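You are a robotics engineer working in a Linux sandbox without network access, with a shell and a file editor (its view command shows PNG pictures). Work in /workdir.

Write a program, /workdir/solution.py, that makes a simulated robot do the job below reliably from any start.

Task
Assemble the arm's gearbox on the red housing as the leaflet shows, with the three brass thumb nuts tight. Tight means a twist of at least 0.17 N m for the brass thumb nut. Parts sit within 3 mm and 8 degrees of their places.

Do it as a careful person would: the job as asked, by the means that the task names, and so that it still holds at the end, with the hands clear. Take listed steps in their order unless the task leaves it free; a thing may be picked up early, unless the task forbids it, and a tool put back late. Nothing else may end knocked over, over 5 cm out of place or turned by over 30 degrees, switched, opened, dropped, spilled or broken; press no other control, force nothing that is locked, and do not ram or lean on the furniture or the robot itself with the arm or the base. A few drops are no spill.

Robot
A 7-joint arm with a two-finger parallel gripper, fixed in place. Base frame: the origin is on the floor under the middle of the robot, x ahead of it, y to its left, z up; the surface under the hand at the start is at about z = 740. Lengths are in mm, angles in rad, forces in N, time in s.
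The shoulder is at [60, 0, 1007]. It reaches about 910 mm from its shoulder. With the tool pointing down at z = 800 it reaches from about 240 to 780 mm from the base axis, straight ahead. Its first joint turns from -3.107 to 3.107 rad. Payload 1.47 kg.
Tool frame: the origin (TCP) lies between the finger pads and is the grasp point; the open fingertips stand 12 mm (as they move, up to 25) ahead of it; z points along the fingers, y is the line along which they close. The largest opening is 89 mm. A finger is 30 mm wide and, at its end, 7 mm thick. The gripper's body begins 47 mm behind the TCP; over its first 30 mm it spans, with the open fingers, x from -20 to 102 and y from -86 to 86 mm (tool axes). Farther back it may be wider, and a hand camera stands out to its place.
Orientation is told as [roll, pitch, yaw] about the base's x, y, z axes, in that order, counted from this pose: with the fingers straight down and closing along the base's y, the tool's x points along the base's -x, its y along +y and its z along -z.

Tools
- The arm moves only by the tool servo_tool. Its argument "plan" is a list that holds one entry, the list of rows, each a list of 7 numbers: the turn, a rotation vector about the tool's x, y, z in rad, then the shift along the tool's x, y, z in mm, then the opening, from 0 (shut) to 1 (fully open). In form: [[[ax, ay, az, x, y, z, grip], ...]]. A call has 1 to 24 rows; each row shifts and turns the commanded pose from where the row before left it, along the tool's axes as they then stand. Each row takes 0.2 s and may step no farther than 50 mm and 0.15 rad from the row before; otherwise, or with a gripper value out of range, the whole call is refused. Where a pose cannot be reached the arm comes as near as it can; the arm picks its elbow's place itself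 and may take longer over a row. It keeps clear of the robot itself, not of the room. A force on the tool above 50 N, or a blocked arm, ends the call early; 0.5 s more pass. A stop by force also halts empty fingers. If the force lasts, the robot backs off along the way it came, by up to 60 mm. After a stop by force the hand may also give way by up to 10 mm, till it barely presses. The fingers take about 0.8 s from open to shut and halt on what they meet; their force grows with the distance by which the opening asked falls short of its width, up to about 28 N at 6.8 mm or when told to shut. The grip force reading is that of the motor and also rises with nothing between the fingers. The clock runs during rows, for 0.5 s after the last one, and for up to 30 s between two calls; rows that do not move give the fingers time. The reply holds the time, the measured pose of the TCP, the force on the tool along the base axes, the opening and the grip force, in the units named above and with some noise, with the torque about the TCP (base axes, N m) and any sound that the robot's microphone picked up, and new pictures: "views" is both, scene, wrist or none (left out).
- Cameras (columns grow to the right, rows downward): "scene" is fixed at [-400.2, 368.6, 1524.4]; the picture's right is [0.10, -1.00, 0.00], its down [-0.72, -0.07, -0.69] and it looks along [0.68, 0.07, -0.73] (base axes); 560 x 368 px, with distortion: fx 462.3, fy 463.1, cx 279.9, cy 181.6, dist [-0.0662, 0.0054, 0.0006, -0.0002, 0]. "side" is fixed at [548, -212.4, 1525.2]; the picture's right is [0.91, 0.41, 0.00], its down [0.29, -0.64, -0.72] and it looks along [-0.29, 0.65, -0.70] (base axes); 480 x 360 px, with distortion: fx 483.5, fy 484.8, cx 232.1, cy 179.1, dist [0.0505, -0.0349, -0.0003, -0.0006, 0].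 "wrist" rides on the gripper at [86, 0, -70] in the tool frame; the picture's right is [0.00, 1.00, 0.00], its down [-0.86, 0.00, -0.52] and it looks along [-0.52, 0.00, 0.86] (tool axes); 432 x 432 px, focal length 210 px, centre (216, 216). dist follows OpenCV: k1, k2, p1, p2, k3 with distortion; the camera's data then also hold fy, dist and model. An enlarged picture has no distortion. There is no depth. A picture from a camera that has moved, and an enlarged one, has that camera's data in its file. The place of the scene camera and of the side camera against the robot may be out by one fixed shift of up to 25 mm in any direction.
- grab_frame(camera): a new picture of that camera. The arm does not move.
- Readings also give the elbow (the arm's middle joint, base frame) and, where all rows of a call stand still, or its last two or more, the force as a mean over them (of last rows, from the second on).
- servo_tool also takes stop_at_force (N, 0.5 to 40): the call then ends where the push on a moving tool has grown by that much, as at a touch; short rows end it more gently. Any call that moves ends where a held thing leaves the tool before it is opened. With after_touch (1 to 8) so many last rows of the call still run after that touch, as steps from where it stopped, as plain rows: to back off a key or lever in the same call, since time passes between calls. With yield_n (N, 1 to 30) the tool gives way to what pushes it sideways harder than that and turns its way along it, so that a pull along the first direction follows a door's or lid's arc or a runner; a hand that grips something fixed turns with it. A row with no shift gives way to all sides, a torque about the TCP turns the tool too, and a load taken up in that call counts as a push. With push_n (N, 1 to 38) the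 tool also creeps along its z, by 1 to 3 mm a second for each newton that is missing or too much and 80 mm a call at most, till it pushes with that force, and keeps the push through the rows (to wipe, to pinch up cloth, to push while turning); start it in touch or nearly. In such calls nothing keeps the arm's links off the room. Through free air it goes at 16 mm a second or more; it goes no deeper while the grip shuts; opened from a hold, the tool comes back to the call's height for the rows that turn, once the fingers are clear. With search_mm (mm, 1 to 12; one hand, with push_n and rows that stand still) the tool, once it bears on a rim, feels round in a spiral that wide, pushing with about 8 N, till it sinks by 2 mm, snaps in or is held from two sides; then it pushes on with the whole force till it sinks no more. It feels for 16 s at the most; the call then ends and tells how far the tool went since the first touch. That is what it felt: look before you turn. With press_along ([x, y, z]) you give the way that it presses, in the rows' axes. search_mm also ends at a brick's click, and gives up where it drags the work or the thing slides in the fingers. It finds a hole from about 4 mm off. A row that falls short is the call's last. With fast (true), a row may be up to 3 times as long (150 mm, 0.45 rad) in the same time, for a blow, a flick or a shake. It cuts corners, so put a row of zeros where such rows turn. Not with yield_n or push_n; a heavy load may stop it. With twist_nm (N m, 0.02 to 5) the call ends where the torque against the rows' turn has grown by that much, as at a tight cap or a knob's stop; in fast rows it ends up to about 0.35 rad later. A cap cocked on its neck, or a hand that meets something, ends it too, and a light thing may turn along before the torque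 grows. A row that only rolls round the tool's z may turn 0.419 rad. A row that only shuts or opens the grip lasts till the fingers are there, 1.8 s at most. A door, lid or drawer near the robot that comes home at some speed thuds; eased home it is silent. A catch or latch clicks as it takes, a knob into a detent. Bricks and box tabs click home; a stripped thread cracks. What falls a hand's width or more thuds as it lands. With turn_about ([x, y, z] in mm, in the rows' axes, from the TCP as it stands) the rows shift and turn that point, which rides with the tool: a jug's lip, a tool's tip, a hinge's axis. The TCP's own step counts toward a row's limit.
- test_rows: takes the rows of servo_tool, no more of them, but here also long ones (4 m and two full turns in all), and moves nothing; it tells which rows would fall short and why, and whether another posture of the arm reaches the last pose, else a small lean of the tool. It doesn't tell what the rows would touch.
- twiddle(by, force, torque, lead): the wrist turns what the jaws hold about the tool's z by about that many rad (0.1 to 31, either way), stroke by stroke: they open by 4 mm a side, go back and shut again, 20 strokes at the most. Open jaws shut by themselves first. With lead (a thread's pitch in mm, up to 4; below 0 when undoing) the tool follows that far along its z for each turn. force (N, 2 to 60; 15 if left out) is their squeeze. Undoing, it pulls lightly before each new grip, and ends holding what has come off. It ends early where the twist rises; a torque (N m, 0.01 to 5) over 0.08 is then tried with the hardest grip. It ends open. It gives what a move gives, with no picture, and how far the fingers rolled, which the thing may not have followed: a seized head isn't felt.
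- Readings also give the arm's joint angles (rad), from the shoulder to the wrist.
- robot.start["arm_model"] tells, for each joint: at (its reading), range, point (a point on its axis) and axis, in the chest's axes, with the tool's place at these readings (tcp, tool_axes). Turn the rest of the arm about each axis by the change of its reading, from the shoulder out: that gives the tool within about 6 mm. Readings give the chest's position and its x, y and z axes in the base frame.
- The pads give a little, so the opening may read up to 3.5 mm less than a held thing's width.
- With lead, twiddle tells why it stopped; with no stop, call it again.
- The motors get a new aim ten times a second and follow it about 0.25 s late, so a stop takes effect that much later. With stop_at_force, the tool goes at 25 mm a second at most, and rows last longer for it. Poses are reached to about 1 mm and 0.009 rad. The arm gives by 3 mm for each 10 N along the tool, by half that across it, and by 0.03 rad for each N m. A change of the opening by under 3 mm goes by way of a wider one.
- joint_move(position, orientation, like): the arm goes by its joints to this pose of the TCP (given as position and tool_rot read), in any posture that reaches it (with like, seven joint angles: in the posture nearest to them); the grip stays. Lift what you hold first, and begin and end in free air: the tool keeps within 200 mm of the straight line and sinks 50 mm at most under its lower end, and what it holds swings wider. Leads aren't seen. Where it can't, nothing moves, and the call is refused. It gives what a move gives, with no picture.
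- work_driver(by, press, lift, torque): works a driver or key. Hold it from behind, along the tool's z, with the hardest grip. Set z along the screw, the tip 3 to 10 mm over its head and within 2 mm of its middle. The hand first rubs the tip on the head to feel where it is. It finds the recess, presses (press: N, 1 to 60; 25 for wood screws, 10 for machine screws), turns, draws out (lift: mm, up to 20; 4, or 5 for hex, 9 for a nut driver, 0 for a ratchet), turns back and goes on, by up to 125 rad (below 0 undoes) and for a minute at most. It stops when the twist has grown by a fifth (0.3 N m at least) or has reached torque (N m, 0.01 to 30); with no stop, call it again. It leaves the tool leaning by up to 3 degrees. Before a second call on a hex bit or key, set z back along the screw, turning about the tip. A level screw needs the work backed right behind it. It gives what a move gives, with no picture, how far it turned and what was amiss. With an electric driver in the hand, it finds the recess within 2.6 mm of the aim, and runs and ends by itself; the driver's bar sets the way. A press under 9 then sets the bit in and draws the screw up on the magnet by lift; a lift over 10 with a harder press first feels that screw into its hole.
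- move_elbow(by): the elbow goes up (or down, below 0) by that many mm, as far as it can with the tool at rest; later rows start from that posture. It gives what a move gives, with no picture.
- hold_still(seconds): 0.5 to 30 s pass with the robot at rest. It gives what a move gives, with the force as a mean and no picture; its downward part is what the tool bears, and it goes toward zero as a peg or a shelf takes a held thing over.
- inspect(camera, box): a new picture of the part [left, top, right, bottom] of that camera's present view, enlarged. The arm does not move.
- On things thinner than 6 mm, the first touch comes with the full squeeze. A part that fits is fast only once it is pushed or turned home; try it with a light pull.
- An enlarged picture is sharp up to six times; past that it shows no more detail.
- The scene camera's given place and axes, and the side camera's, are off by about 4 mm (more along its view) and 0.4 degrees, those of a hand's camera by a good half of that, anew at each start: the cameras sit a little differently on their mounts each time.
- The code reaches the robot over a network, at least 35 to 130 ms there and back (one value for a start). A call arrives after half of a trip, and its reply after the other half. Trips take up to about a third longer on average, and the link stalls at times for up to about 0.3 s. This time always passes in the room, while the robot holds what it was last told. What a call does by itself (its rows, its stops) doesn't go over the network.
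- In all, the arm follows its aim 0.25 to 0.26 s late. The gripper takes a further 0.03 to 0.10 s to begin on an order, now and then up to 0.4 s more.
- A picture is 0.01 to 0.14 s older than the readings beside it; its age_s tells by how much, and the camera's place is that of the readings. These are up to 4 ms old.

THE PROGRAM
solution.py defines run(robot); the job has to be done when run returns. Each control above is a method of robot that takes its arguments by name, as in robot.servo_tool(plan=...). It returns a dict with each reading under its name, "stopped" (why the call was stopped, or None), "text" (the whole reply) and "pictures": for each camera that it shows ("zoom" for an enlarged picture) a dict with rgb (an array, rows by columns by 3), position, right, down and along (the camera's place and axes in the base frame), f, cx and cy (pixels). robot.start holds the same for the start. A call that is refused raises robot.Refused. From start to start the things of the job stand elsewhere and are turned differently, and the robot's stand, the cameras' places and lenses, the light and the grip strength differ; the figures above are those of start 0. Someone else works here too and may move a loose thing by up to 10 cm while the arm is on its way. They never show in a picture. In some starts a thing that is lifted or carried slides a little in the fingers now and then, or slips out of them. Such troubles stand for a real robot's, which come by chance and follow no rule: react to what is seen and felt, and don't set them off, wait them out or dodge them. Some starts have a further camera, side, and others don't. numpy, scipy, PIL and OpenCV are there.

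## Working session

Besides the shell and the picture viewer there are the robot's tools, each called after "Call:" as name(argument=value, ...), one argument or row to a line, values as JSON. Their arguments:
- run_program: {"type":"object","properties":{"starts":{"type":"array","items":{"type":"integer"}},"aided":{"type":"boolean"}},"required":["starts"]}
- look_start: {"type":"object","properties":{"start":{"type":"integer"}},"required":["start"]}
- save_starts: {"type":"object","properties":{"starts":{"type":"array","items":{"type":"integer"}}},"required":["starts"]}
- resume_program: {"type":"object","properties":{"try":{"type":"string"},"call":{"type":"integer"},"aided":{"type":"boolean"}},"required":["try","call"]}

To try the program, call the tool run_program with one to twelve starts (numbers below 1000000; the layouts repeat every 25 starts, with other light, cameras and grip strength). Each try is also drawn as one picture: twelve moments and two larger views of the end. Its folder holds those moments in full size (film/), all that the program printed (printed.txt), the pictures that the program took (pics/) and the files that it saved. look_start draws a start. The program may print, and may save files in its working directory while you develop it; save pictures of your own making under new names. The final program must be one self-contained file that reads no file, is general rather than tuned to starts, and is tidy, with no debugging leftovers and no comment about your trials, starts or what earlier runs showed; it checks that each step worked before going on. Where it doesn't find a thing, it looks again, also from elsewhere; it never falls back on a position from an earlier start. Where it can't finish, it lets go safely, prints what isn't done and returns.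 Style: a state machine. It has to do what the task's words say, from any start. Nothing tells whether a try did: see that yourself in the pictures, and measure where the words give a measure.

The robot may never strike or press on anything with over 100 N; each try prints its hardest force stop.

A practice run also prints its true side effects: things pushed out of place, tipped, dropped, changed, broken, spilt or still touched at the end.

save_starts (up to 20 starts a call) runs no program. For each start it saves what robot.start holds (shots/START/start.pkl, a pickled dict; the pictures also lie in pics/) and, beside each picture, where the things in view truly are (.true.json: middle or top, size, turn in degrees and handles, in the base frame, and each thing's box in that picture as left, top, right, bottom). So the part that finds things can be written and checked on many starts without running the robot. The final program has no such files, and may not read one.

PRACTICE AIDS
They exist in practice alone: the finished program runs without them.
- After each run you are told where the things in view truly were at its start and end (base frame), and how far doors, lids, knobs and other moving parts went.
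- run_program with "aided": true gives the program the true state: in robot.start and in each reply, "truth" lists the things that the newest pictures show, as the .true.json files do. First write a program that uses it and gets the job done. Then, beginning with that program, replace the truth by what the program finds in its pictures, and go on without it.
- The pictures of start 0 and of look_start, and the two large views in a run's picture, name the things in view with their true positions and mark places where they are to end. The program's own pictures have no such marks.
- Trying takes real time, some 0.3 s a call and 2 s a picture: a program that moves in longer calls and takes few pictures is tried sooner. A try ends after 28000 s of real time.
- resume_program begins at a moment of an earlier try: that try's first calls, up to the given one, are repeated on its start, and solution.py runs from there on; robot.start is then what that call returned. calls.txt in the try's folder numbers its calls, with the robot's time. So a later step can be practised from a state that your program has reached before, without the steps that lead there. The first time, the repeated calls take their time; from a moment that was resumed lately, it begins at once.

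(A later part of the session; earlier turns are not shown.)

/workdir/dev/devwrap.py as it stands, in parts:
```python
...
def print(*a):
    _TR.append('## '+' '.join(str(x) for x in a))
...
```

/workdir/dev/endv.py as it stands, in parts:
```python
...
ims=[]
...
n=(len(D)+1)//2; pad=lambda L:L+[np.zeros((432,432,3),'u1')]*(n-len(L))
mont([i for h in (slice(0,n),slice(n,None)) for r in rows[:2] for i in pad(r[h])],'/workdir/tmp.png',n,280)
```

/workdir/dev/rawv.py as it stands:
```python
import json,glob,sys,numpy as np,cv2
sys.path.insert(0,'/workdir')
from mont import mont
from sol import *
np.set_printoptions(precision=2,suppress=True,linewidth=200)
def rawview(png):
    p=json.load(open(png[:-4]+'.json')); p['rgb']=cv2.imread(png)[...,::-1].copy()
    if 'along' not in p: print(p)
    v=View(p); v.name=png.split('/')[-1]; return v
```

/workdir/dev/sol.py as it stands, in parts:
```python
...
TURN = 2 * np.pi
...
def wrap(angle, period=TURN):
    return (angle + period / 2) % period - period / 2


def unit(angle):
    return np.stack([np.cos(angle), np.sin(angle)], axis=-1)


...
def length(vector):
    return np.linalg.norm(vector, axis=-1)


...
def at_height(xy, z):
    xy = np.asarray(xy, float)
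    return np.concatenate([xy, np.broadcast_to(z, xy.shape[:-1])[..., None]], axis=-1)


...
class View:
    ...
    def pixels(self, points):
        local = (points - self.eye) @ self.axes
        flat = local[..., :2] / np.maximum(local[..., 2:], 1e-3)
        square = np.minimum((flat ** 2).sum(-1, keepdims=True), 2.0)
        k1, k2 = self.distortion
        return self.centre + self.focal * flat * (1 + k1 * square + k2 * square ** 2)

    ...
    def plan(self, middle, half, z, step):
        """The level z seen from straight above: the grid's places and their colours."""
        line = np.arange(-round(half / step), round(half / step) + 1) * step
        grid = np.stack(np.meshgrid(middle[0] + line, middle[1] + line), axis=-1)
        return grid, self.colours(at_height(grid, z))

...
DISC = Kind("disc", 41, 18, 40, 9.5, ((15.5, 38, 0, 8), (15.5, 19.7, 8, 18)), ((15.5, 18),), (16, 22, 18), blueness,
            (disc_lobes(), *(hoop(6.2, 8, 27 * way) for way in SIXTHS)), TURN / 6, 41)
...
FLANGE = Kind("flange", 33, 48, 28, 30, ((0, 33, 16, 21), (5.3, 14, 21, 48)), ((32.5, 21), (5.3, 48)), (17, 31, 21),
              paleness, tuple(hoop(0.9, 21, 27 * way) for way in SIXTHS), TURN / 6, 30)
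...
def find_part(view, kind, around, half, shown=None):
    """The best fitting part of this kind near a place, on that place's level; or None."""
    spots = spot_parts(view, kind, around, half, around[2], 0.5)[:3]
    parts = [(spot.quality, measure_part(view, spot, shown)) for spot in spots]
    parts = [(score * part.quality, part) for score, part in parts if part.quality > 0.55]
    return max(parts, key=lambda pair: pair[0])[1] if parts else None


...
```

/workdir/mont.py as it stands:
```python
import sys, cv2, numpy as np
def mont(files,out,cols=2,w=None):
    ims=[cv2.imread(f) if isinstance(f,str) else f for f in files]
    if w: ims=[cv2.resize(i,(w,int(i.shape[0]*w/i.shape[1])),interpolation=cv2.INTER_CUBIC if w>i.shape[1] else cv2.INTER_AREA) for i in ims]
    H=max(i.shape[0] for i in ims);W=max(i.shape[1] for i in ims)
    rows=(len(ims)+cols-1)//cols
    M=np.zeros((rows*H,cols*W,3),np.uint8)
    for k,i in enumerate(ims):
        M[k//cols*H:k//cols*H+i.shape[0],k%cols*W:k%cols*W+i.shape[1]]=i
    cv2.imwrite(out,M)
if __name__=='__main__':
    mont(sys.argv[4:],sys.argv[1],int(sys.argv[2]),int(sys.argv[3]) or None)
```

Call:
run_program(
  starts=[40,41,43,46,47,49,70,67,126,133,129,137],
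)

```text
start 40: the program ran to its end; ended at 1246 s after 377 calls; force stops 0; side effects: none; picture: runs/028_start40/film.png
truly, at the start (base frame, mm): brass cam middle [76.0, 448.0, 746.0], turned 138.0 degrees; ball bearing middle [179.0, 504.0, 746.0], turned -60.0 degrees; lobed disc middle [224.0, 378.0, 749.0], turned 47.0 degrees; roller middle [-11.0, 516.0, 750.0], turned 41.0 degrees; roller middle [106.0, 558.0, 750.0], turned -105.0 degrees; roller middle [375.0, 280.0, 750.0], turned -124.0 degrees; roller middle [386.0, 575.0, 750.0], turned 52.0 degrees; roller middle [281.0, 594.0, 750.0], turned 107.0 degrees; roller middle [30.0, 583.0, 750.0], turned -14.0 degrees; roller middle [350.0, 638.0, 750.0], turned 151.0 degrees; output flange middle [424.0, 428.0, 764.0], turned 78.0 degrees; spoked cover middle [598.0, 307.0, 748.0], turned 134.0 degrees; brass thumb nut middle [184.0, 683.0, 747.0], turned -37.0 degrees; brass thumb nut middle [302.0, 552.0, 747.0], turned 46.0 degrees; brass thumb nut middle [214.0, 745.0, 747.0], turned -124.0 degrees; folded club t-shirt middle [-158.0, 708.0, 771.0], turned -44.0 degrees
truly, at the end (base frame, mm): brass cam middle [305.0, 442.0, 804.0], turned -44.0 degrees; ball bearing middle [305.0, 442.0, 804.0], turned -105.0 degrees; lobed disc middle [305.0, 442.0, 807.0], turned -46.0 degrees; roller middle [298.0, 398.0, 808.0], turned 88.0 degrees; roller middle [259.0, 459.0, 808.0], turned 165.0 degrees; roller middle [335.0, 411.0, 808.0], turned -50.0 degrees; roller middle [348.0, 449.0, 808.0], turned -17.0 degrees; roller middle [327.0, 483.0, 808.0], turned 32.0 degrees; roller middle [264.0, 420.0, 808.0], turned -48.0 degrees; roller middle [288.0, 487.0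, 808.0], turned 44.0 degrees; output flange middle [303.0, 444.0, 824.0], turned 75.0 degrees; spoked cover middle [305.0, 436.0, 829.0], turned -165.0 degrees; brass thumb nut middle [244.0, 460.0, 833.0], turned -78.0 degrees; brass thumb nut middle [346.0, 487.0, 833.0], turned 4.0 degrees; brass thumb nut middle [318.0, 385.0, 833.0], turned 179.0 degrees; folded club t-shirt middle [-158.0, 708.0, 771.0], turned -44.0 degrees
truly, parts that move: teal mailer left inner wall turns from 90 (shut) to 0 (open) degrees: -0 at the start, -0 to -0 on the way, -0 at the end; teal mailer left lid wing turns from 90 (shut) to 0 (open) degrees: 0 at the start, 0 to 0 on the way, 0 at the end
disc: it slipped out of the fingers
cover: it slipped out of the fingers

start 41: the program ran to its end; ended at 1112 s after 327 calls; force stops 0; side effects: none; picture: runs/028_start41/film.png
truly, at the start (base frame, mm): brass cam middle [301.0, 236.0, 746.0], turned 43.0 degrees; ball bearing middle [62.0, 495.0, 746.0], turned 113.0 degrees; lobed disc middle [418.0, 144.0, 749.0], turned 8.0 degrees; roller middle [475.0, 392.0, 750.0], turned 108.0 degrees; roller middle [301.0, 510.0, 750.0], turned -25.0 degrees; roller middle [215.0, 621.0, 750.0], turned 23.0 degrees; roller middle [181.0, 538.0, 750.0], turned 113.0 degrees; roller middle [226.0, 460.0, 750.0], turned 131.0 degrees; roller middle [323.0, 307.0, 750.0], turned 82.0 degrees; roller middle [149.0, 617.0, 750.0], turned -38.0 degrees; output flange middle [503.0, 49.0, 764.0], turned 138.0 degrees; spoked cover middle [639.0, 193.0, 748.0], turned -128.0 degrees; brass thumb nut middle [453.0, 449.0, 747.0], turned 41.0 degrees; brass thumb nut middle [238.0, 550.0, 747.0], turned -122.0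 degrees; brass thumb nut middle [152.0, 451.0, 747.0], turned -166.0 degrees; leaflet middle [526.0, 618.0, 873.0], turned -46.0 degrees
truly, at the end (base frame, mm): brass cam middle [376.0, 371.0, 804.0], turned -46.0 degrees; ball bearing middle [376.0, 371.0, 804.0], turned 73.0 degrees; lobed disc middle [376.0, 372.0, 807.0], turned -45.0 degrees; roller middle [406.0, 341.0, 808.0], turned -162.0 degrees; roller middle [398.0, 413.0, 808.0], turned -77.0 degrees; roller middle [334.0, 349.0, 808.0], turned 0.0 degrees; roller middle [330.0, 389.0, 808.0], turned 34.0 degrees; roller middle [358.0, 416.0, 808.0], turned 132.0 degrees; roller middle [419.0, 378.0, 808.0], turned 10.0 degrees; roller middle [368.0, 327.0, 808.0], turned 1.0 degrees; output flange middle [373.0, 373.0, 824.0], turned 136.0 degrees; spoked cover middle [376.0, 366.0, 829.0], turned -165.0 degrees; brass thumb nut middle [416.0, 416.0, 833.0], turned -23.0 degrees; brass thumb nut middle [389.0, 314.0, 833.0], turned 175.0 degrees; brass thumb nut middle [314.0, 389.0, 833.0], turned 138.0 degrees; leaflet middle [526.0, 618.0, 873.0], turned -46.0 degrees
truly, parts that move: teal mailer left inner wall turns from 90 (shut) to 0 (open) degrees: -0 at the start, -0 to -0 on the way, -0 at the end

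start 43: the program ran to its end; ended at 1197 s after 348 calls; force stops 0; side effects: none; picture: runs/028_start43/film.png
truly, at the start (base frame, mm): brass cam middle [528.0, 139.0, 746.0], turned -77.0 degrees; ball bearing middle [445.0, 465.0, 746.0], turned 82.0 degrees; lobed disc middle [387.0, 90.0, 749.0], turned 14.0 degrees; roller middle [415.0, 401.0, 750.0], turned -116.0 degrees; roller middle [390.0, 437.0, 750.0], turned 107.0 degrees; roller middle [676.0, 285.0, 750.0], turned 67.0 degrees; roller middle [478.0, 322.0, 750.0], turned 8.0 degrees; roller middle [387.0, 267.0, 750.0], turned -47.0 degrees; roller middle [444.0, 511.0, 750.0], turned 170.0 degrees; roller middle [394.0, 497.0, 750.0], turned 3.0 degrees; output flange middle [645.0, 115.0, 764.0], turned -74.0 degrees; spoked cover middle [640.0, -60.0, 748.0], turned -129.0 degrees; brass thumb nut middle [580.0, 428.0, 747.0], turned 177.0 degrees; brass thumb nut middle [541.0, 358.0, 747.0], turned 146.0 degrees; brass thumb nut middle [609.0, 315.0, 747.0], turned -21.0 degrees
truly, at the end (base frame, mm): brass cam middle [528.0, 248.0, 804.0], turned -91.0 degrees; ball bearing middle [528.0, 248.0, 804.0], turned 53.0 degrees; lobed disc middle [528.0, 247.0, 807.0], turned 30.0 degrees; roller middle [548.0, 292.0, 808.0], turned -180.0 degrees; roller middle [508.0, 292.0, 808.0], turned 6.0 degrees; roller middle [564.0, 221.0, 808.0], turned 5.0 degrees; roller middle [573.0, 260.0, 808.0], turned -80.0 degrees; roller middle [528.0, 204.0, 808.0], turned -13.0 degrees; roller middle [492.0, 221.0, 808.0], turned -168.0 degrees; roller middle [483.0, 260.0, 808.0], turned -33.0 degrees; output flange middle [528.0, 250.0, 824.0], turned -90.0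 degrees; spoked cover middle [536.0, 250.0, 829.0], turned -90.0 degrees; brass thumb nut middle [497.0, 197.0, 833.0], turned 132.0 degrees; brass thumb nut middle [497.0, 303.0, 833.0], turned 65.0 degrees; brass thumb nut middle [589.0, 250.0, 833.0], turned -57.0 degrees
truly, parts that move: teal mailer left inner wall turns from 90 (shut) to 0 (open) degrees: -0 at the start, -0 to -0 on the way, -0 at the end; teal mailer left lid wing turns from 90 (shut) to 0 (open) degrees: 0 at the start, 0 to 0 on the way, 0 at the end
roller: it is not where it was

start 46: the program ran to its end; ended at 1368 s after 410 calls; force stops 0; side effects: none; picture: runs/028_start46/film.png
truly, at the start (base frame, mm): brass cam middle [107.0, 565.0, 746.0], turned 162.0 degrees; ball bearing middle [57.0, 583.0, 746.0], turned 22.0 degrees; lobed disc middle [314.0, 404.0, 749.0], turned 1.0 degrees; roller middle [463.0, 586.0, 750.0], turned 42.0 degrees; roller middle [461.0, 332.0, 750.0], turned 14.0 degrees; roller middle [327.0, 741.0, 750.0], turned -173.0 degrees; roller middle [350.0, 700.0, 750.0], turned -53.0 degrees; roller middle [430.0, 617.0, 750.0], turned 79.0 degrees; roller middle [145.0, 635.0, 750.0], turned -147.0 degrees; roller middle [287.0, 665.0, 750.0], turned 167.0 degrees; output flange middle [499.0, 236.0, 764.0], turned 134.0 degrees; spoked cover middle [643.0, 363.0, 748.0], turned 45.0 degrees; brass thumb nut middle [502.0, 429.0, 747.0], turned 21.0 degrees; brass thumb nut middle [165.0, 469.0, 747.0], turned -99.0 degrees; brass thumb nut middle [206.0, 543.0, 747.0], turned 48.0 degrees; folded club t-shirt middle [-52.0, 743.0, 771.0], turned -44.0 degrees
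truly, at the end (base frame, mm): brass cam middle [411.0, 478.0, 804.0], turned -43.0 degrees; ball bearing middle [411.0, 478.0, 804.0], turned -15.0 degrees; lobed disc middle [411.0, 478.0, 807.0], turned 75.0 degrees; roller middle [454.0, 484.0, 808.0], turned -34.0 degrees; roller middle [442.0, 447.0, 808.0], turned -94.0 degrees; roller middle [404.0, 434.0, 808.0], turned -122.0 degrees; roller middle [366.0, 495.0, 808.0], turned -123.0 degrees; roller middle [433.0, 519.0, 808.0], turned 30.0 degrees; roller middle [370.0, 455.0, 808.0], turned -172.0 degrees; roller middle [393.0, 523.0, 808.0], turned 175.0 degrees; output flange middle [409.0, 480.0, 824.0], turned 135.0 degrees; spoked cover middle [401.0, 482.0, 829.0], turned 75.0 degrees; brass thumb nut middle [452.0, 523.0, 833.0], turned 43.0 degrees; brass thumb nut middle [424.0, 420.0, 833.0], turned -166.0 degrees; brass thumb nut middle [350.0, 495.0, 833.0], turned 5.0 degrees; folded club t-shirt middle [-52.0, 743.0, 771.0], turned -44.0 degrees
truly, parts that move: teal mailer left inner wall turns from 90 (shut) to 0 (open) degrees: -0 at the start, -0 to -0 on the way, -0 at the end
roller: it slipped out of the fingers
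nut: it slipped out of the fingers

start 47: the program ran to its end; ended at 1151 s after 338 calls; force stops 0; side effects: none; picture: runs/028_start47/film.png
truly, at the start (base frame, mm): brass cam middle [372.0, -557.0, 746.0], turned 155.0 degrees; ball bearing middle [84.0, -616.0, 746.0], turned -56.0 degrees; lobed disc middle [87.0, -427.0, 749.0], turned 62.0 degrees; roller middle [314.0, -365.0, 750.0], turned -110.0 degrees; roller middle [279.0, -416.0, 750.0], turned -4.0 degrees; roller middle [508.0, -609.0, 750.0], turned 115.0 degrees; roller middle [326.0, -632.0, 750.0], turned -167.0 degrees; roller middle [234.0, -391.0, 750.0], turned -107.0 degrees; roller middle [273.0, -629.0, 750.0], turned 94.0 degrees; roller middle [286.0, -483.0, 750.0], turned -40.0 degrees; output flange middle [-149.0, -349.0, 764.0], turned -64.0 degrees; spoked cover middle [-33.0, -638.0, 748.0], turned 1.0 degrees; brass thumb nut middle [418.0, -563.0, 747.0], turned 24.0 degrees; brass thumb nut middle [402.0, -673.0, 747.0], turned -7.0 degrees; brass thumb nut middle [164.0, -686.0, 747.0], turned -59.0 degrees; teal mailer left inner wall middle [-186.0, -439.0, 741.0], turned to -0.0 degrees (shut 90.0, open 0.0)
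truly, at the end (base frame, mm): brass cam middle [197.0, -528.0, 804.0], turned 178.0 degrees; ball bearing middle [198.0, -527.0, 804.0], turned -44.0 degrees; lobed disc middle [197.0, -528.0, 807.0], turned 0.0 degrees; roller middle [210.0, -483.0, 808.0], turned -133.0 degrees; roller middle [242.0, -548.0, 808.0], turned 10.0 degrees; roller middle [171.0, -492.0, 808.0], turned 153.0 degrees; roller middle [210.0, -573.0, 808.0], turned 139.0 degrees; roller middle [241.0, -508.0, 808.0], turned 177.0 degrees; roller middle [171.0, -564.0, 808.0], turned 63.0 degrees; roller middle [154.0, -528.0, 808.0], turned -71.0 degrees; output flange middle [200.0, -528.0, 824.0], turned -60.0 degrees; spoked cover middle [193.0, -525.0, 829.0], turned 60.0 degrees; brass thumb nut middle [253.0, -498.0, 833.0], turned -20.0 degrees; brass thumb nut middle [147.0, -497.0, 833.0], turned -56.0 degrees; brass thumb nut middle [200.0, -589.0, 833.0], turned 76.0 degrees; teal mailer left inner wall middle [-186.0, -439.0, 741.0], turned to -0.0 degrees (shut 90.0, open 0.0)
truly, parts that move: teal mailer left inner wall turns from 90 (shut) to 0 (open) degrees: -0 at the start, -0 to -0 on the way, -0 at the end; teal mailer left lid wing turns from 90 (shut) to 0 (open) degrees: 0 at the start, 0 to 0 on the way, 0 at the end

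start 49: the program ran to its end; ended at 1212 s after 366 calls; force stops 0; side effects: none; picture: runs/028_start49/film.png
truly, at the start (base frame, mm): brass cam middle [680.0, 78.0, 746.0], turned 152.0 degrees; ball bearing middle [599.0, 205.0, 746.0], turned -167.0 degrees; lobed disc middle [373.0, 75.0, 749.0], turned -36.0 degrees; roller middle [430.0, 181.0, 750.0], turned -81.0 degrees; roller middle [462.0, 416.0, 750.0], turned 74.0 degrees; roller middle [407.0, 394.0, 750.0], turned 157.0 degrees; roller middle [460.0, 469.0, 750.0], turned -74.0 degrees; roller middle [410.0, 259.0, 750.0], turned 40.0 degrees; roller middle [640.0, 312.0, 750.0], turned 50.0 degrees; roller middle [471.0, 252.0, 750.0], turned 130.0 degrees; output flange middle [508.0, 50.0, 764.0], turned -51.0 degrees; spoked cover middle [577.0, -131.0, 748.0], turned -37.0 degrees; brass thumb nut middle [389.0, 460.0, 747.0], turned -78.0 degrees; brass thumb nut middle [747.0, 326.0, 747.0], turned -164.0 degrees; brass thumb nut middle [357.0, 362.0, 747.0], turned -140.0 degrees
truly, at the end (base frame, mm): brass cam middle [528.0, 148.0, 804.0], turned -91.0 degrees; ball bearing middle [528.0, 147.0, 804.0], turned 180.0 degrees; lobed disc middle [528.0, 147.0, 807.0], turned -30.0 degrees; roller middle [528.0, 105.0, 808.0], turned -1.0 degrees; roller middle [483.0, 161.0, 808.0], turned 37.0 degrees; roller middle [508.0, 192.0, 808.0], turned 59.0 degrees; roller middle [492.0, 121.0, 808.0], turned -54.0 degrees; roller middle [548.0, 192.0, 808.0], turned 34.0 degrees; roller middle [573.0, 161.0, 808.0], turned -10.0 degrees; roller middle [564.0, 122.0, 808.0], turned 35.0 degrees; output flange middle [528.0, 150.0, 824.0], turned 30.0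 degrees; spoked cover middle [524.0, 158.0, 829.0], turned 30.0 degrees; brass thumb nut middle [497.0, 97.0, 833.0], turned -153.0 degrees; brass thumb nut middle [589.0, 150.0, 833.0], turned 139.0 degrees; brass thumb nut middle [497.0, 203.0, 833.0], turned 160.0 degrees
truly, parts that move: teal mailer left inner wall turns from 90 (shut) to 0 (open) degrees: -0 at the start, -0 to -0 on the way, -0 at the end; teal mailer left front ear turns from 90 (shut) to 0 (open) degrees: -0 at the start, -0 to -0 on the way, -0 at the end; teal mailer left lid wing turns from 90 (shut) to 0 (open) degrees: 0 at the start, 0 to 0 on the way, 0 at the end
nut: it is not where it was

start 70: the program ran to its end; ended at 1336 s after 411 calls; force stops 0; side effects: none; picture: runs/028_start70/film.png
truly, at the start (base frame, mm): brass cam middle [310.0, 345.0, 746.0], turned -28.0 degrees; ball bearing middle [288.0, 607.0, 746.0], turned -151.0 degrees; lobed disc middle [447.0, 177.0, 749.0], turned 82.0 degrees; roller middle [318.0, 414.0, 750.0], turned -106.0 degrees; roller middle [355.0, 323.0, 750.0], turned -61.0 degrees; roller middle [478.0, 501.0, 750.0], turned -160.0 degrees; roller middle [389.0, 291.0, 750.0], turned 78.0 degrees; roller middle [457.0, 754.0, 750.0], turned 111.0 degrees; roller middle [399.0, 762.0, 750.0], turned -80.0 degrees; roller middle [199.0, 404.0, 750.0], turned 107.0 degrees; output flange middle [521.0, 96.0, 764.0], turned 124.0 degrees; spoked cover middle [572.0, 346.0, 748.0], turned 12.0 degrees; brass thumb nut middle [258.0, 693.0, 747.0], turned -14.0 degrees; brass thumb nut middle [409.0, 522.0, 747.0], turned 70.0 degrees; brass thumb nut middle [447.0, 571.0, 747.0], turned -144.0 degrees
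truly, at the end (base frame, mm): brass cam middle [410.0, 407.0, 804.0], turned -47.0 degrees; ball bearing middle [410.0, 406.0, 804.0], turned -165.0 degrees; lobed disc middle [409.0, 406.0, 807.0], turned 144.0 degrees; roller middle [433.0, 448.0, 808.0], turned 86.0 degrees; roller middle [394.0, 452.0, 808.0], turned -28.0 degrees; roller middle [455.0, 414.0, 808.0], turned 164.0 degrees; roller middle [441.0, 376.0, 808.0], turned 113.0 degrees; roller middle [404.0, 363.0, 808.0], turned 132.0 degrees; roller middle [370.0, 384.0, 808.0], turned -94.0 degrees; roller middle [365.0, 424.0, 808.0], turned 35.0 degrees; output flange middle [409.0, 409.0, 824.0], turned 145.0 degrees; spoked cover middle [401.0, 410.0, 829.0], turned 75.0 degrees; brass thumb nut middle [424.0, 350.0, 833.0], turned -76.0 degrees; brass thumb nut middle [452.0, 452.0, 833.0], turned 42.0 degrees; brass thumb nut middle [350.0, 424.0, 833.0], turned 135.0 degrees
truly, parts that move: teal mailer left inner wall turns from 90 (shut) to 0 (open) degrees: -0 at the start, -0 to -0 on the way, -0 at the end; teal mailer left front ear turns from 90 (shut) to 0 (open) degrees: -0 at the start, -0 to -0 on the way, -0 at the end; teal mailer left lid wing turns from 90 (shut) to 0 (open) degrees: 0 at the start, 0 to 0 on the way, 0 at the end
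cover: a turn is off, so it is fitted anew

start 67: the program ran to its end; ended at 504 s after 259 calls; force stops 0; side effects: none; picture: runs/028_start67/film.png
truly, at the start (base frame, mm): brass cam middle [401.0, -650.0, 746.0], turned -117.0 degrees; ball bearing middle [372.0, -402.0, 746.0], turned -87.0 degrees; lobed disc middle [13.0, -401.0, 749.0], turned -144.0 degrees; roller middle [310.0, -536.0, 750.0], turned -56.0 degrees; roller middle [342.0, -696.0, 750.0], turned 57.0 degrees; roller middle [166.0, -686.0, 750.0], turned -105.0 degrees; roller middle [114.0, -704.0, 750.0], turned 161.0 degrees; roller middle [197.0, -633.0, 750.0], turned -158.0 degrees; roller middle [213.0, -678.0, 750.0], turned 39.0 degrees; roller middle [350.0, -446.0, 750.0], turned 125.0 degrees; output flange middle [-109.0, -376.0, 764.0], turned 36.0 degrees; spoked cover middle [-52.0, -582.0, 748.0], turned -41.0 degrees; brass thumb nut middle [69.0, -583.0, 747.0], turned 127.0 degrees; brass thumb nut middle [102.0, -359.0, 747.0], turned 94.0 degrees; brass thumb nut middle [184.0, -416.0, 747.0], turned 45.0 degrees; teal mailer left inner wall middle [-236.0, -439.0, 741.0], turned to -0.0 degrees (shut 90.0, open 0.0)
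truly, at the end (base frame, mm): brass cam middle [147.0, -528.0, 804.0], turned -179.0 degrees; ball bearing middle [410.0, -330.0, 746.0], turned -86.0 degrees; lobed disc middle [13.0, -401.0, 749.0], turned -144.0 degrees; roller middle [310.0, -536.0, 750.0], turned -56.0 degrees; roller middle [342.0, -696.0, 750.0], turned 57.0 degrees; roller middle [166.0, -686.0, 750.0], turned -105.0 degrees; roller middle [114.0, -704.0, 750.0], turned 161.0 degrees; roller middle [197.0, -633.0, 750.0], turned -158.0 degrees; roller middle [213.0, -678.0, 750.0], turned 39.0 degrees; roller middle [350.0, -446.0, 750.0], turned 125.0 degrees; output flange middle [-109.0, -376.0, 764.0], turned 36.0 degrees; spoked cover middle [-52.0, -582.0, 748.0], turned -41.0 degrees; brass thumb nut middle [69.0, -583.0, 747.0], turned 127.0 degrees; brass thumb nut middle [102.0, -359.0, 747.0], turned 94.0 degrees; brass thumb nut middle [184.0, -416.0, 747.0], turned 45.0 degrees; folded club t-shirt middle [663.0, -388.0, 771.0], turned -179.0 degrees
truly, parts that move: teal mailer left inner wall turns from 90 (shut) to 0 (open) degrees: -0 at the start, -0 to -0 on the way, -0 at the end; teal mailer left outer wall turns from 90 (shut) to 0 (open) degrees: -0 at the start, -0 to -0 on the way, -0 at the end
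cam: the fingers did not close on it
cam: the fingers did not close on it
cam: it is not where it was
cam: it slipped out of the fingers
Not done, as the bearing was not found: bearing, disc, roller, roller, roller, roller, roller, roller, roller, flange, cover, nut, nut, nut

start 126: the program ran to its end; ended at 1283 s after 405 calls; force stops 0; side effects: none; picture: runs/028_start126/film.png
truly, at the start (base frame, mm): brass cam middle [527.0, 94.0, 746.0], turned -106.0 degrees; ball bearing middle [503.0, 168.0, 746.0], turned -97.0 degrees; lobed disc middle [534.0, -128.0, 749.0], turned 85.0 degrees; roller middle [480.0, 216.0, 750.0], turned 68.0 degrees; roller middle [685.0, 28.0, 750.0], turned 34.0 degrees; roller middle [402.0, -41.0, 750.0], turned 155.0 degrees; roller middle [652.0, 66.0, 750.0], turned 161.0 degrees; roller middle [630.0, 255.0, 750.0], turned 97.0 degrees; roller middle [510.0, 55.0, 750.0], turned -101.0 degrees; roller middle [710.0, 90.0, 750.0], turned -151.0 degrees; output flange middle [434.0, -233.0, 764.0], turned 166.0 degrees; spoked cover middle [683.0, -171.0, 748.0], turned -176.0 degrees; brass thumb nut middle [496.0, -10.0, 747.0], turned 11.0 degrees; brass thumb nut middle [571.0, 275.0, 747.0], turned 18.0 degrees; brass thumb nut middle [604.0, 209.0, 747.0], turned 76.0 degrees; folded club t-shirt middle [438.0, 513.0, 771.0], turned -89.0 degrees
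truly, at the end (base frame, mm): brass cam middle [578.0, -2.0, 804.0], turned -90.0 degrees; ball bearing middle [578.0, -2.0, 804.0], turned -86.0 degrees; lobed disc middle [579.0, -3.0, 807.0], turned 89.0 degrees; roller middle [533.0, 11.0, 808.0], turned 43.0 degrees; roller middle [578.0, -46.0, 808.0], turned 104.0 degrees; roller middle [558.0, 42.0, 808.0], turned 115.0 degrees; roller middle [542.0, -28.0, 808.0], turned 18.0 degrees; roller middle [598.0, 42.0, 808.0], turned -92.0 degrees; roller middle [623.0, 10.0, 808.0], turned -40.0 degrees; output flange middle [578.0, 0.0, 824.0], turned -150.0 degrees; spoked cover middle [574.0, -7.0, 829.0], turned 150.0 degrees; brass thumb nut middle [639.0, 0.0, 833.0], turned 94.0 degrees; brass thumb nut middle [548.0, -53.0, 833.0], turned -52.0 degrees; brass thumb nut middle [547.0, 53.0, 833.0], turned 28.0 degrees; folded club t-shirt middle [438.0, 513.0, 771.0], turned -89.0 degrees; folded club t-shirt middle [441.0, 517.0, 750.0], turned -91.0 degrees
truly, parts that move: teal mailer left inner wall turns from 90 (shut) to 0 (open) degrees: -0 at the start, -0 to -0 on the way, -0 at the end
bearing: it slipped out of the fingers
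bearing: stopped in row 1: the held thing left the tool; the commanded pose is now the measured one
flange: it has slid in the fingers

start 133: the program ran to its end; ended at 1217 s after 350 calls; force stops 0; side effects: none; picture: runs/028_start133/film.png
truly, at the start (base frame, mm): brass cam middle [587.0, 100.0, 746.0], turned -62.0 degrees; ball bearing middle [464.0, 320.0, 746.0], turned 5.0 degrees; lobed disc middle [320.0, 32.0, 749.0], turned -54.0 degrees; roller middle [374.0, 232.0, 750.0], turned 90.0 degrees; roller middle [400.0, 156.0, 750.0], turned 54.0 degrees; roller middle [438.0, 383.0, 750.0], turned -68.0 degrees; roller middle [607.0, 61.0, 750.0], turned -101.0 degrees; roller middle [589.0, 154.0, 750.0], turned -6.0 degrees; roller middle [558.0, 293.0, 750.0], turned -110.0 degrees; roller middle [321.0, 199.0, 750.0], turned 154.0 degrees; output flange middle [311.0, -208.0, 764.0], turned 146.0 degrees; spoked cover middle [486.0, -174.0, 748.0], turned 170.0 degrees; brass thumb nut middle [353.0, 132.0, 747.0], turned -154.0 degrees; brass thumb nut middle [556.0, 438.0, 747.0], turned -176.0 degrees; brass thumb nut middle [473.0, 246.0, 747.0], turned -101.0 degrees
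truly, at the end (base frame, mm): brass cam middle [479.0, 97.0, 804.0], turned -85.0 degrees; ball bearing middle [478.0, 98.0, 804.0], turned -16.0 degrees; lobed disc middle [478.0, 98.0, 807.0], turned -28.0 degrees; roller middle [498.0, 142.0, 808.0], turned 69.0 degrees; roller middle [523.0, 111.0, 808.0], turned 43.0 degrees; roller middle [442.0, 72.0, 808.0], turned -14.0 degrees; roller middle [478.0, 54.0, 808.0], turned -33.0 degrees; roller middle [514.0, 72.0, 808.0], turned -31.0 degrees; roller middle [433.0, 110.0, 808.0], turned -120.0 degrees; roller middle [458.0, 142.0, 808.0], turned 70.0 degrees; output flange middle [478.0, 100.0, 824.0], turned 154.0 degrees; spoked cover middle [474.0, 93.0, 829.0], turned 150.0 degrees; brass thumb nut middle [447.0, 153.0, 833.0], turned 153.0 degrees; brass thumb nut middle [447.0, 47.0, 833.0], turned 114.0 degrees; brass thumb nut middle [539.0, 100.0, 833.0], turned -150.0 degrees
truly, parts that move: teal mailer left inner wall turns from 90 (shut) to 0 (open) degrees: -0 at the start, -0 to -0 on the way, -0 at the end
cam: it is not where it was

start 129: the program ran to its end; ended at 1255 s after 373 calls; force stops 0; side effects: none; picture: runs/028_start129/film.png
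truly, at the start (base frame, mm): brass cam middle [145.0, 445.0, 746.0], turned -61.0 degrees; ball bearing middle [318.0, 389.0, 746.0], turned 8.0 degrees; lobed disc middle [194.0, 297.0, 749.0], turned 100.0 degrees; roller middle [348.0, 330.0, 750.0], turned 19.0 degrees; roller middle [111.0, 569.0, 750.0], turned -145.0 degrees; roller middle [102.0, 484.0, 750.0], turned 145.0 degrees; roller middle [283.0, 615.0, 750.0], turned -93.0 degrees; roller middle [175.0, 476.0, 750.0], turned -142.0 degrees; roller middle [229.0, 757.0, 750.0], turned -173.0 degrees; roller middle [90.0, 436.0, 750.0], turned -152.0 degrees; output flange middle [468.0, 269.0, 764.0], turned 140.0 degrees; spoked cover middle [434.0, 453.0, 748.0], turned -94.0 degrees; brass thumb nut middle [91.0, 655.0, 747.0], turned 37.0 degrees; brass thumb nut middle [226.0, 556.0, 747.0], turned 137.0 degrees; brass thumb nut middle [319.0, 553.0, 747.0], turned -65.0 degrees; leaflet middle [466.0, 739.0, 873.0], turned -39.0 degrees
truly, at the end (base frame, mm): brass cam middle [269.0, 477.0, 804.0], turned -46.0 degrees; ball bearing middle [269.0, 477.0, 804.0], turned 114.0 degrees; lobed disc middle [269.0, 477.0, 807.0], turned 136.0 degrees; roller middle [300.0, 447.0, 808.0], turned 86.0 degrees; roller middle [252.0, 523.0, 808.0], turned -142.0 degrees; roller middle [224.0, 495.0, 808.0], turned 57.0 degrees; roller middle [313.0, 484.0, 808.0], turned -130.0 degrees; roller middle [292.0, 519.0, 808.0], turned -134.0 degrees; roller middle [262.0, 433.0, 808.0], turned -140.0 degrees; roller middle [229.0, 455.0, 808.0], turned 177.0 degrees; output flange middle [268.0, 479.0, 824.0], turned 136.0 degrees; spoked cover middle [273.0, 485.0, 829.0], turned -45.0 degrees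; brass thumb nut middle [208.0, 495.0, 833.0], turned -9.0 degrees; brass thumb nut middle [310.0, 523.0, 833.0], turned 100.0 degrees; brass thumb nut middle [283.0, 420.0, 833.0], turned -82.0 degrees; leaflet middle [466.0, 739.0, 873.0], turned -39.0 degrees
truly, parts that move: teal mailer left inner wall turns from 90 (shut) to 0 (open) degrees: -0 at the start, -0 to -0 on the way, -0 at the end
roller: it is not where it was

start 137: the program ran to its end; ended at 1348 s after 416 calls; force stops 0; side effects: none; picture: runs/028_start137/film.png
truly, at the start (base frame, mm): brass cam middle [541.0, -311.0, 746.0], turned -52.0 degrees; ball bearing middle [655.0, -182.0, 746.0], turned -55.0 degrees; lobed disc middle [221.0, -288.0, 749.0], turned 153.0 degrees; roller middle [551.0, -194.0, 750.0], turned 75.0 degrees; roller middle [408.0, -115.0, 750.0], turned 95.0 degrees; roller middle [318.0, -177.0, 750.0], turned 40.0 degrees; roller middle [352.0, -256.0, 750.0], turned -118.0 degrees; roller middle [504.0, 38.0, 750.0], turned 3.0 degrees; roller middle [611.0, -66.0, 750.0], turned 101.0 degrees; roller middle [616.0, -202.0, 750.0], turned 56.0 degrees; output flange middle [114.0, -346.0, 764.0], turned -70.0 degrees; spoked cover middle [366.0, -427.0, 748.0], turned 64.0 degrees; brass thumb nut middle [370.0, -187.0, 747.0], turned -68.0 degrees; brass thumb nut middle [559.0, 13.0, 747.0], turned -25.0 degrees; brass thumb nut middle [472.0, -354.0, 747.0], turned 18.0 degrees; teal mailer left inner wall middle [108.0, -442.0, 741.0], turned to -0.0 degrees (shut 90.0, open 0.0)
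truly, at the end (base frame, mm): brass cam middle [442.0, -234.0, 804.0], turned -139.0 degrees; ball bearing middle [442.0, -233.0, 804.0], turned -65.0 degrees; lobed disc middle [442.0, -234.0, 807.0], turned 108.0 degrees; roller middle [449.0, -278.0, 808.0], turned 33.0 degrees; roller middle [488.0, -217.0, 808.0], turned 175.0 degrees; roller middle [459.0, -188.0, 808.0], turned -21.0 degrees; roller middle [412.0, -265.0, 808.0], turned -108.0 degrees; roller middle [398.0, -227.0, 808.0], turned 33.0 degrees; roller middle [420.0, -193.0, 808.0], turned 71.0 degrees; roller middle [483.0, -257.0, 808.0], turned -2.0 degrees; output flange middle [444.0, -232.0, 824.0], turned -13.0 degrees; spoked cover middle [436.0, -235.0, 829.0], turned 105.0 degrees; brass thumb nut middle [460.0, -173.0, 833.0], turned -168.0 degrees; brass thumb nut middle [385.0, -248.0, 833.0], turned -92.0 degrees; brass thumb nut middle [487.0, -275.0, 833.0], turned 28.0 degrees; teal mailer left inner wall middle [108.0, -442.0, 741.0], turned to -0.0 degrees (shut 90.0, open 0.0)
truly, parts that move: teal mailer left inner wall turns from 90 (shut) to 0 (open) degrees: -0 at the start, -0 to -0 on the way, -0 at the end
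disc: it has slid in the fingers
roller: it slipped out of the fingers
flange: it slipped out of the fingers
flange: stopped in row 1: the held thing left the tool; the commanded pose is now the measured one
```

```bash
cd /workdir/dev; head -5 ../runs/028_start70/calls.txt; ls ../runs/028_start70/pics | grep png | wc -l; cat endv.py; cat > an30.py <<'E'
from rawv import *
run,mx,my=sys.argv[1],float(sys.argv[2]),float(sys.argv[3]); lo,hi=int(sys.argv[4]),int(sys.argv[5]); ims=[]
for f in sorted(glob.glob(f'/workdir/runs/{run}/pics/*_zoom.png')):
    v=rawview(f); n=int(v.name[:3])
    px=v.pixels(np.array([[mx,my,810.]]))[0]
    if lo<=n<=hi and (abs(px-216)<330).all():
        g,c=v.plan(np.array([mx,my]),70,806.,0.4)
        im=np.nan_to_num(c)[::-1].astype('u1')[...,::-1].copy(); ims.append(cv2.putText(im,v.name[:3],(5,20),0,.7,(255,255,255),2))
print(len(ims)); mont(ims[:30],'/workdir/tmp.png',6,270)
E
OMP_NUM_THREADS=1 python3 an30.py 028_start70 409 409 30 999
```

```text
1 5.2 s servo_tool
2 5.3 s grab_frame
3 7.4 s servo_tool
4 7.4 s inspect
5 10.4 s servo_tool
106
# per run: the flange and the cover from above, and the last nut
from rawv import *
ims=[]
D=sorted(glob.glob(f'/workdir/runs/{sys.argv[1]}_start*'),key=lambda d:int(d.split('start')[1]))
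rows=[[],[],[]]
for d in D:
    F=sorted(glob.glob(d+'/pics/*_zoom.png'),key=lambda p:int(p.split('/')[-1].split('_')[0])); V=[rawview(f) for f in F[-70:]]
    red=[v for v in V if (redness(v.image)>.3).mean()>.1 and abs(v.axes[2,2]+.857)<.02]
    fl=[v for v in red if 1000<v.eye[2]<1012 and 700<v.focal[0]<1100 or 965<v.eye[2]<976 and 480<v.focal[0]<760]
    co=[v for v in red if 985<v.eye[2]<996 and v.focal[0]<520]
    for r,L in zip(rows,(fl,co,V)):
        im=L[-1].image.astype('u1')[...,::-1].copy() if L else np.zeros((432,432,3),'u1')
        r.append(cv2.putText(im,d.split('start')[1],(5,30),0,1,(255,255,255),2))
n=(len(D)+1)//2; pad=lambda L:L+[np.zeros((432,432,3),'u1')]*(n-len(L))
mont([i for h in (slice(0,n),slice(n,None)) for r in rows[:2] for i in pad(r[h])],'/workdir/tmp.png',n,280)
35
```

View /workdir/tmp.png

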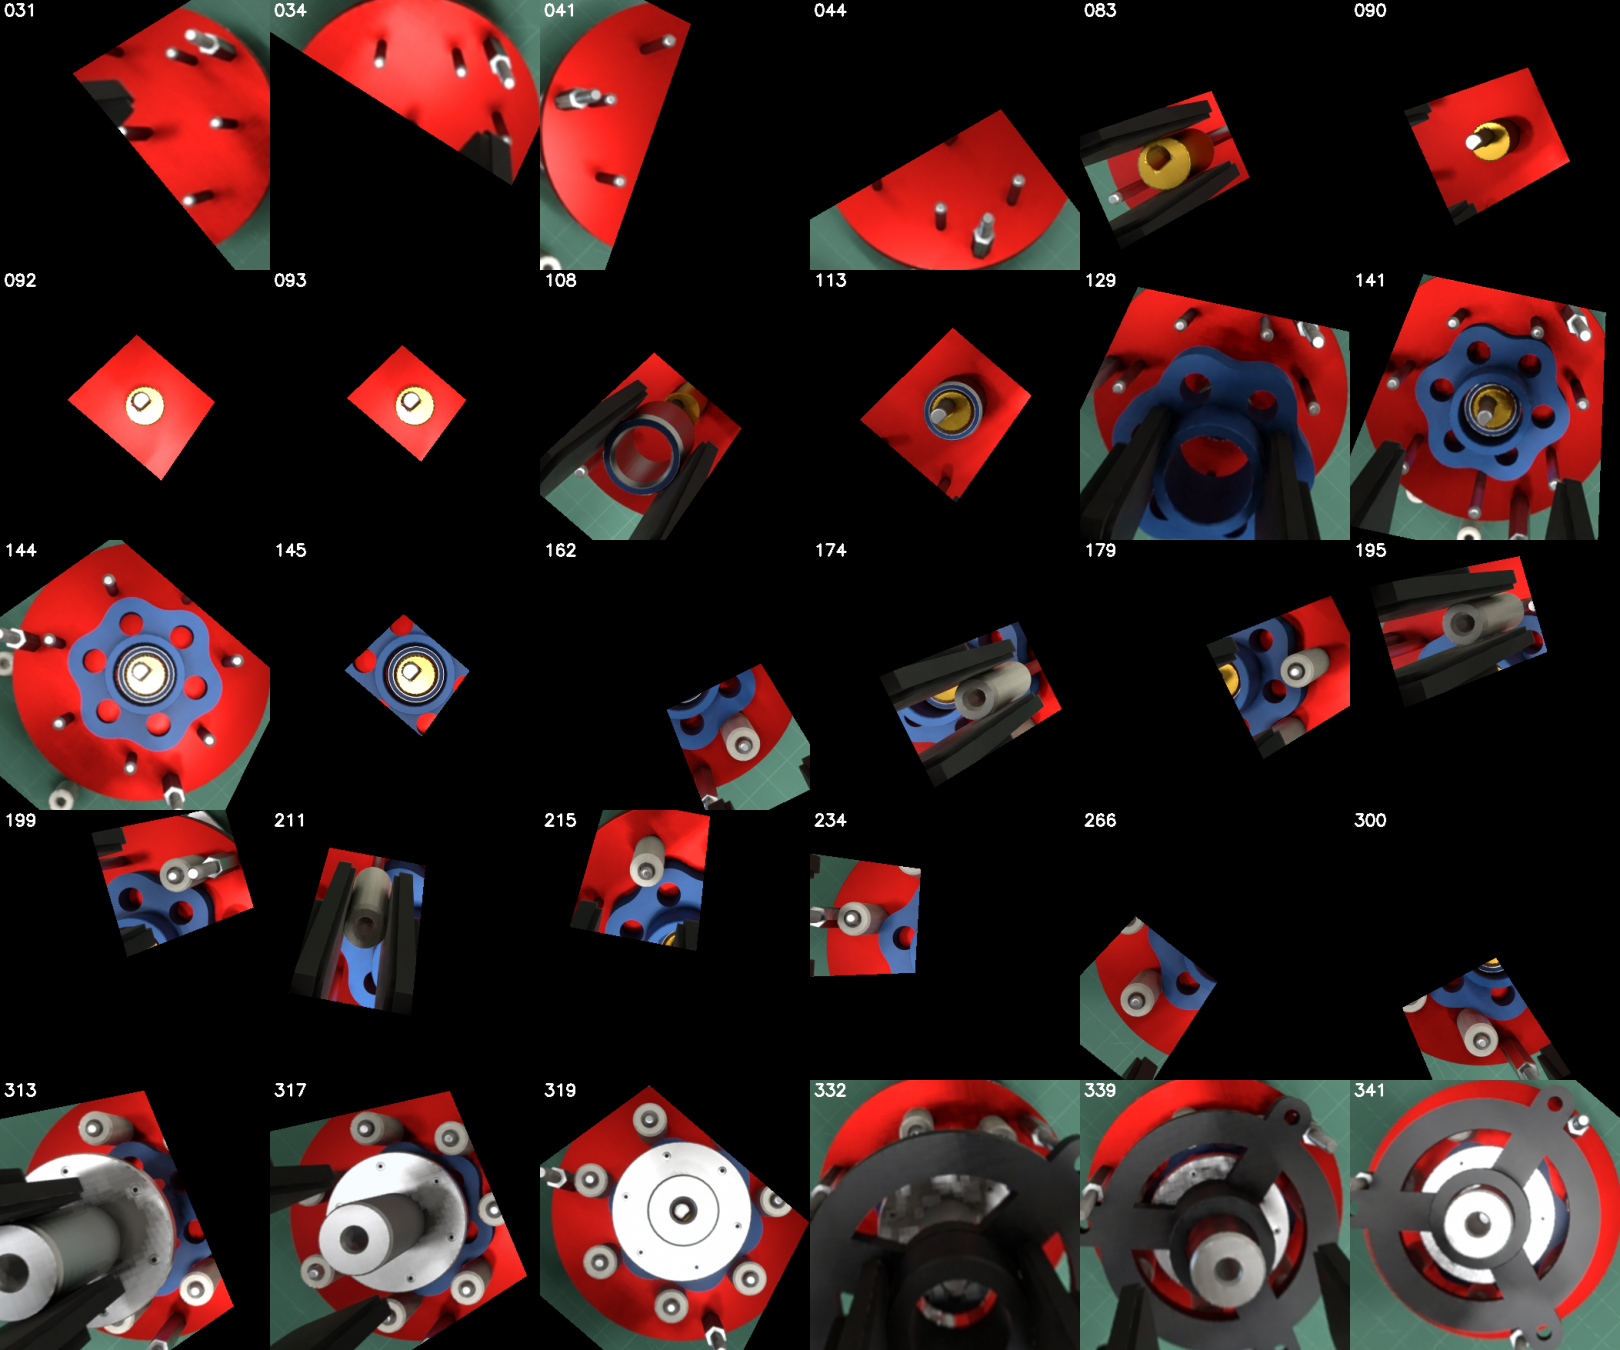

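```bash
cd /workdir/dev; cat > an31.py <<'E'
from rawv import *
d='/workdir/runs/028_start70/pics/'
mid=np.array([408.7,408.9]); ims=[]
for f in sorted(glob.glob(d+'*_zoom.png')):
    v=rawview(f); n=int(v.name[:3])
    if n in(144,): p=find_part(v,DISC,at_height(mid+3*unit(-np.pi/4),798.),8); print(n,'disc',p and (p.place,np.degrees(wrap(p.turn+np.pi/4-TURN/12,TURN/6)),p.quality))
    if n in(317,319,339,341) or n>341 and length(v.eye[:2]-mid)<100:
        p=find_part(v,FLANGE,at_height(mid,800.),8); print(n,'flange',p and (p.place,np.degrees(wrap(p.turn+np.pi/4-TURN/12,TURN/6)),p.quality))
    if 319<n<375: ims.append(cv2.putText(v.image.astype('u1')[...,::-1].copy(),v.name[:3],(5,30),0,1,(255,0,255),2))
mont(ims,'/workdir/tmp.png',4,380)
E
OMP_NUM_THREADS=1 python3 an31.py; sed -n 319,372p ../runs/028_start70/calls.txt | tr '\n' ';'
```

```text
144 disc (array([414.17, 409.33, 798.  ]), np.float64(0.17686615609745837), 0.9601226993865031)
317 flange (array([412.31, 408.68, 800.  ]), np.float64(0.04384521777500022), 0.748062015503876)
319 flange (array([412.07, 410.5 , 800.  ]), np.float64(0.07568124553931484), 0.9883720930232558)
339 flange (array([409.06, 412.06, 800.  ]), np.float64(-9.953378222520742), 0.6666666666666666)
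341 flange (array([411.42, 411.21, 800.  ]), np.float64(10.910186533530421), 0.7054263565891473)
364 flange None
368 flange (array([411.61, 410.46, 800.  ]), np.float64(10.198566609710882), 0.7015503875968992)
370 flange (array([412.18, 410.41, 800.  ]), np.float64(10.416878061033906), 0.7015503875968992)
409 flange None
423 flange None
451 flange None
319 590.7 s servo_tool;320 590.7 s inspect;321 594.2 s servo_tool;322 596.0 s servo_tool;323 597.5 s servo_tool;324 597.6 s inspect;325 599.4 s servo_tool;326 599.5 s inspect;327 600.5 s servo_tool;328 602.1 s servo_tool;329 602.1 s inspect;330 604.1 s servo_tool;331 605.7 s servo_tool;332 605.7 s inspect;333 608.3 s servo_tool;334 609.5 s servo_tool;335 611.0 s servo_tool;336 615.8 s servo_tool;337 615.9 s inspect;338 618.3 s servo_tool;339 678.4 s twiddle;340 746.8 s twiddle;341 766.6 s twiddle;342 778.0 s twiddle;343 789.3 s twiddle;344 806.1 s twiddle;345 820.2 s twiddle;346 821.4 s servo_tool;347 823.0 s servo_tool;348 823.1 s inspect;349 824.0 s servo_tool;350 827.6 s servo_tool;351 827.7 s inspect;352 830.5 s servo_tool;353 832.0 s servo_tool;354 832.1 s inspect;355 834.7 s servo_tool;356 835.9 s servo_tool;357 837.4 s servo_tool;358 843.0 s servo_tool;359 844.8 s servo_tool;360 844.9 s inspect;361 847.1 s servo_tool;362 906.6 s twiddle;363 975.0 s twiddle;364 996.4 s twiddle;365 1007.5 s twiddle;366 1018.8 s twiddle;367 1034.3 s twiddle;368 1055.4 s twiddle;369 1056.7 s servo_tool;370 1058.2 s servo_tool;371 1058.3 s inspect;372 1059.3 s servo_tool;
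```

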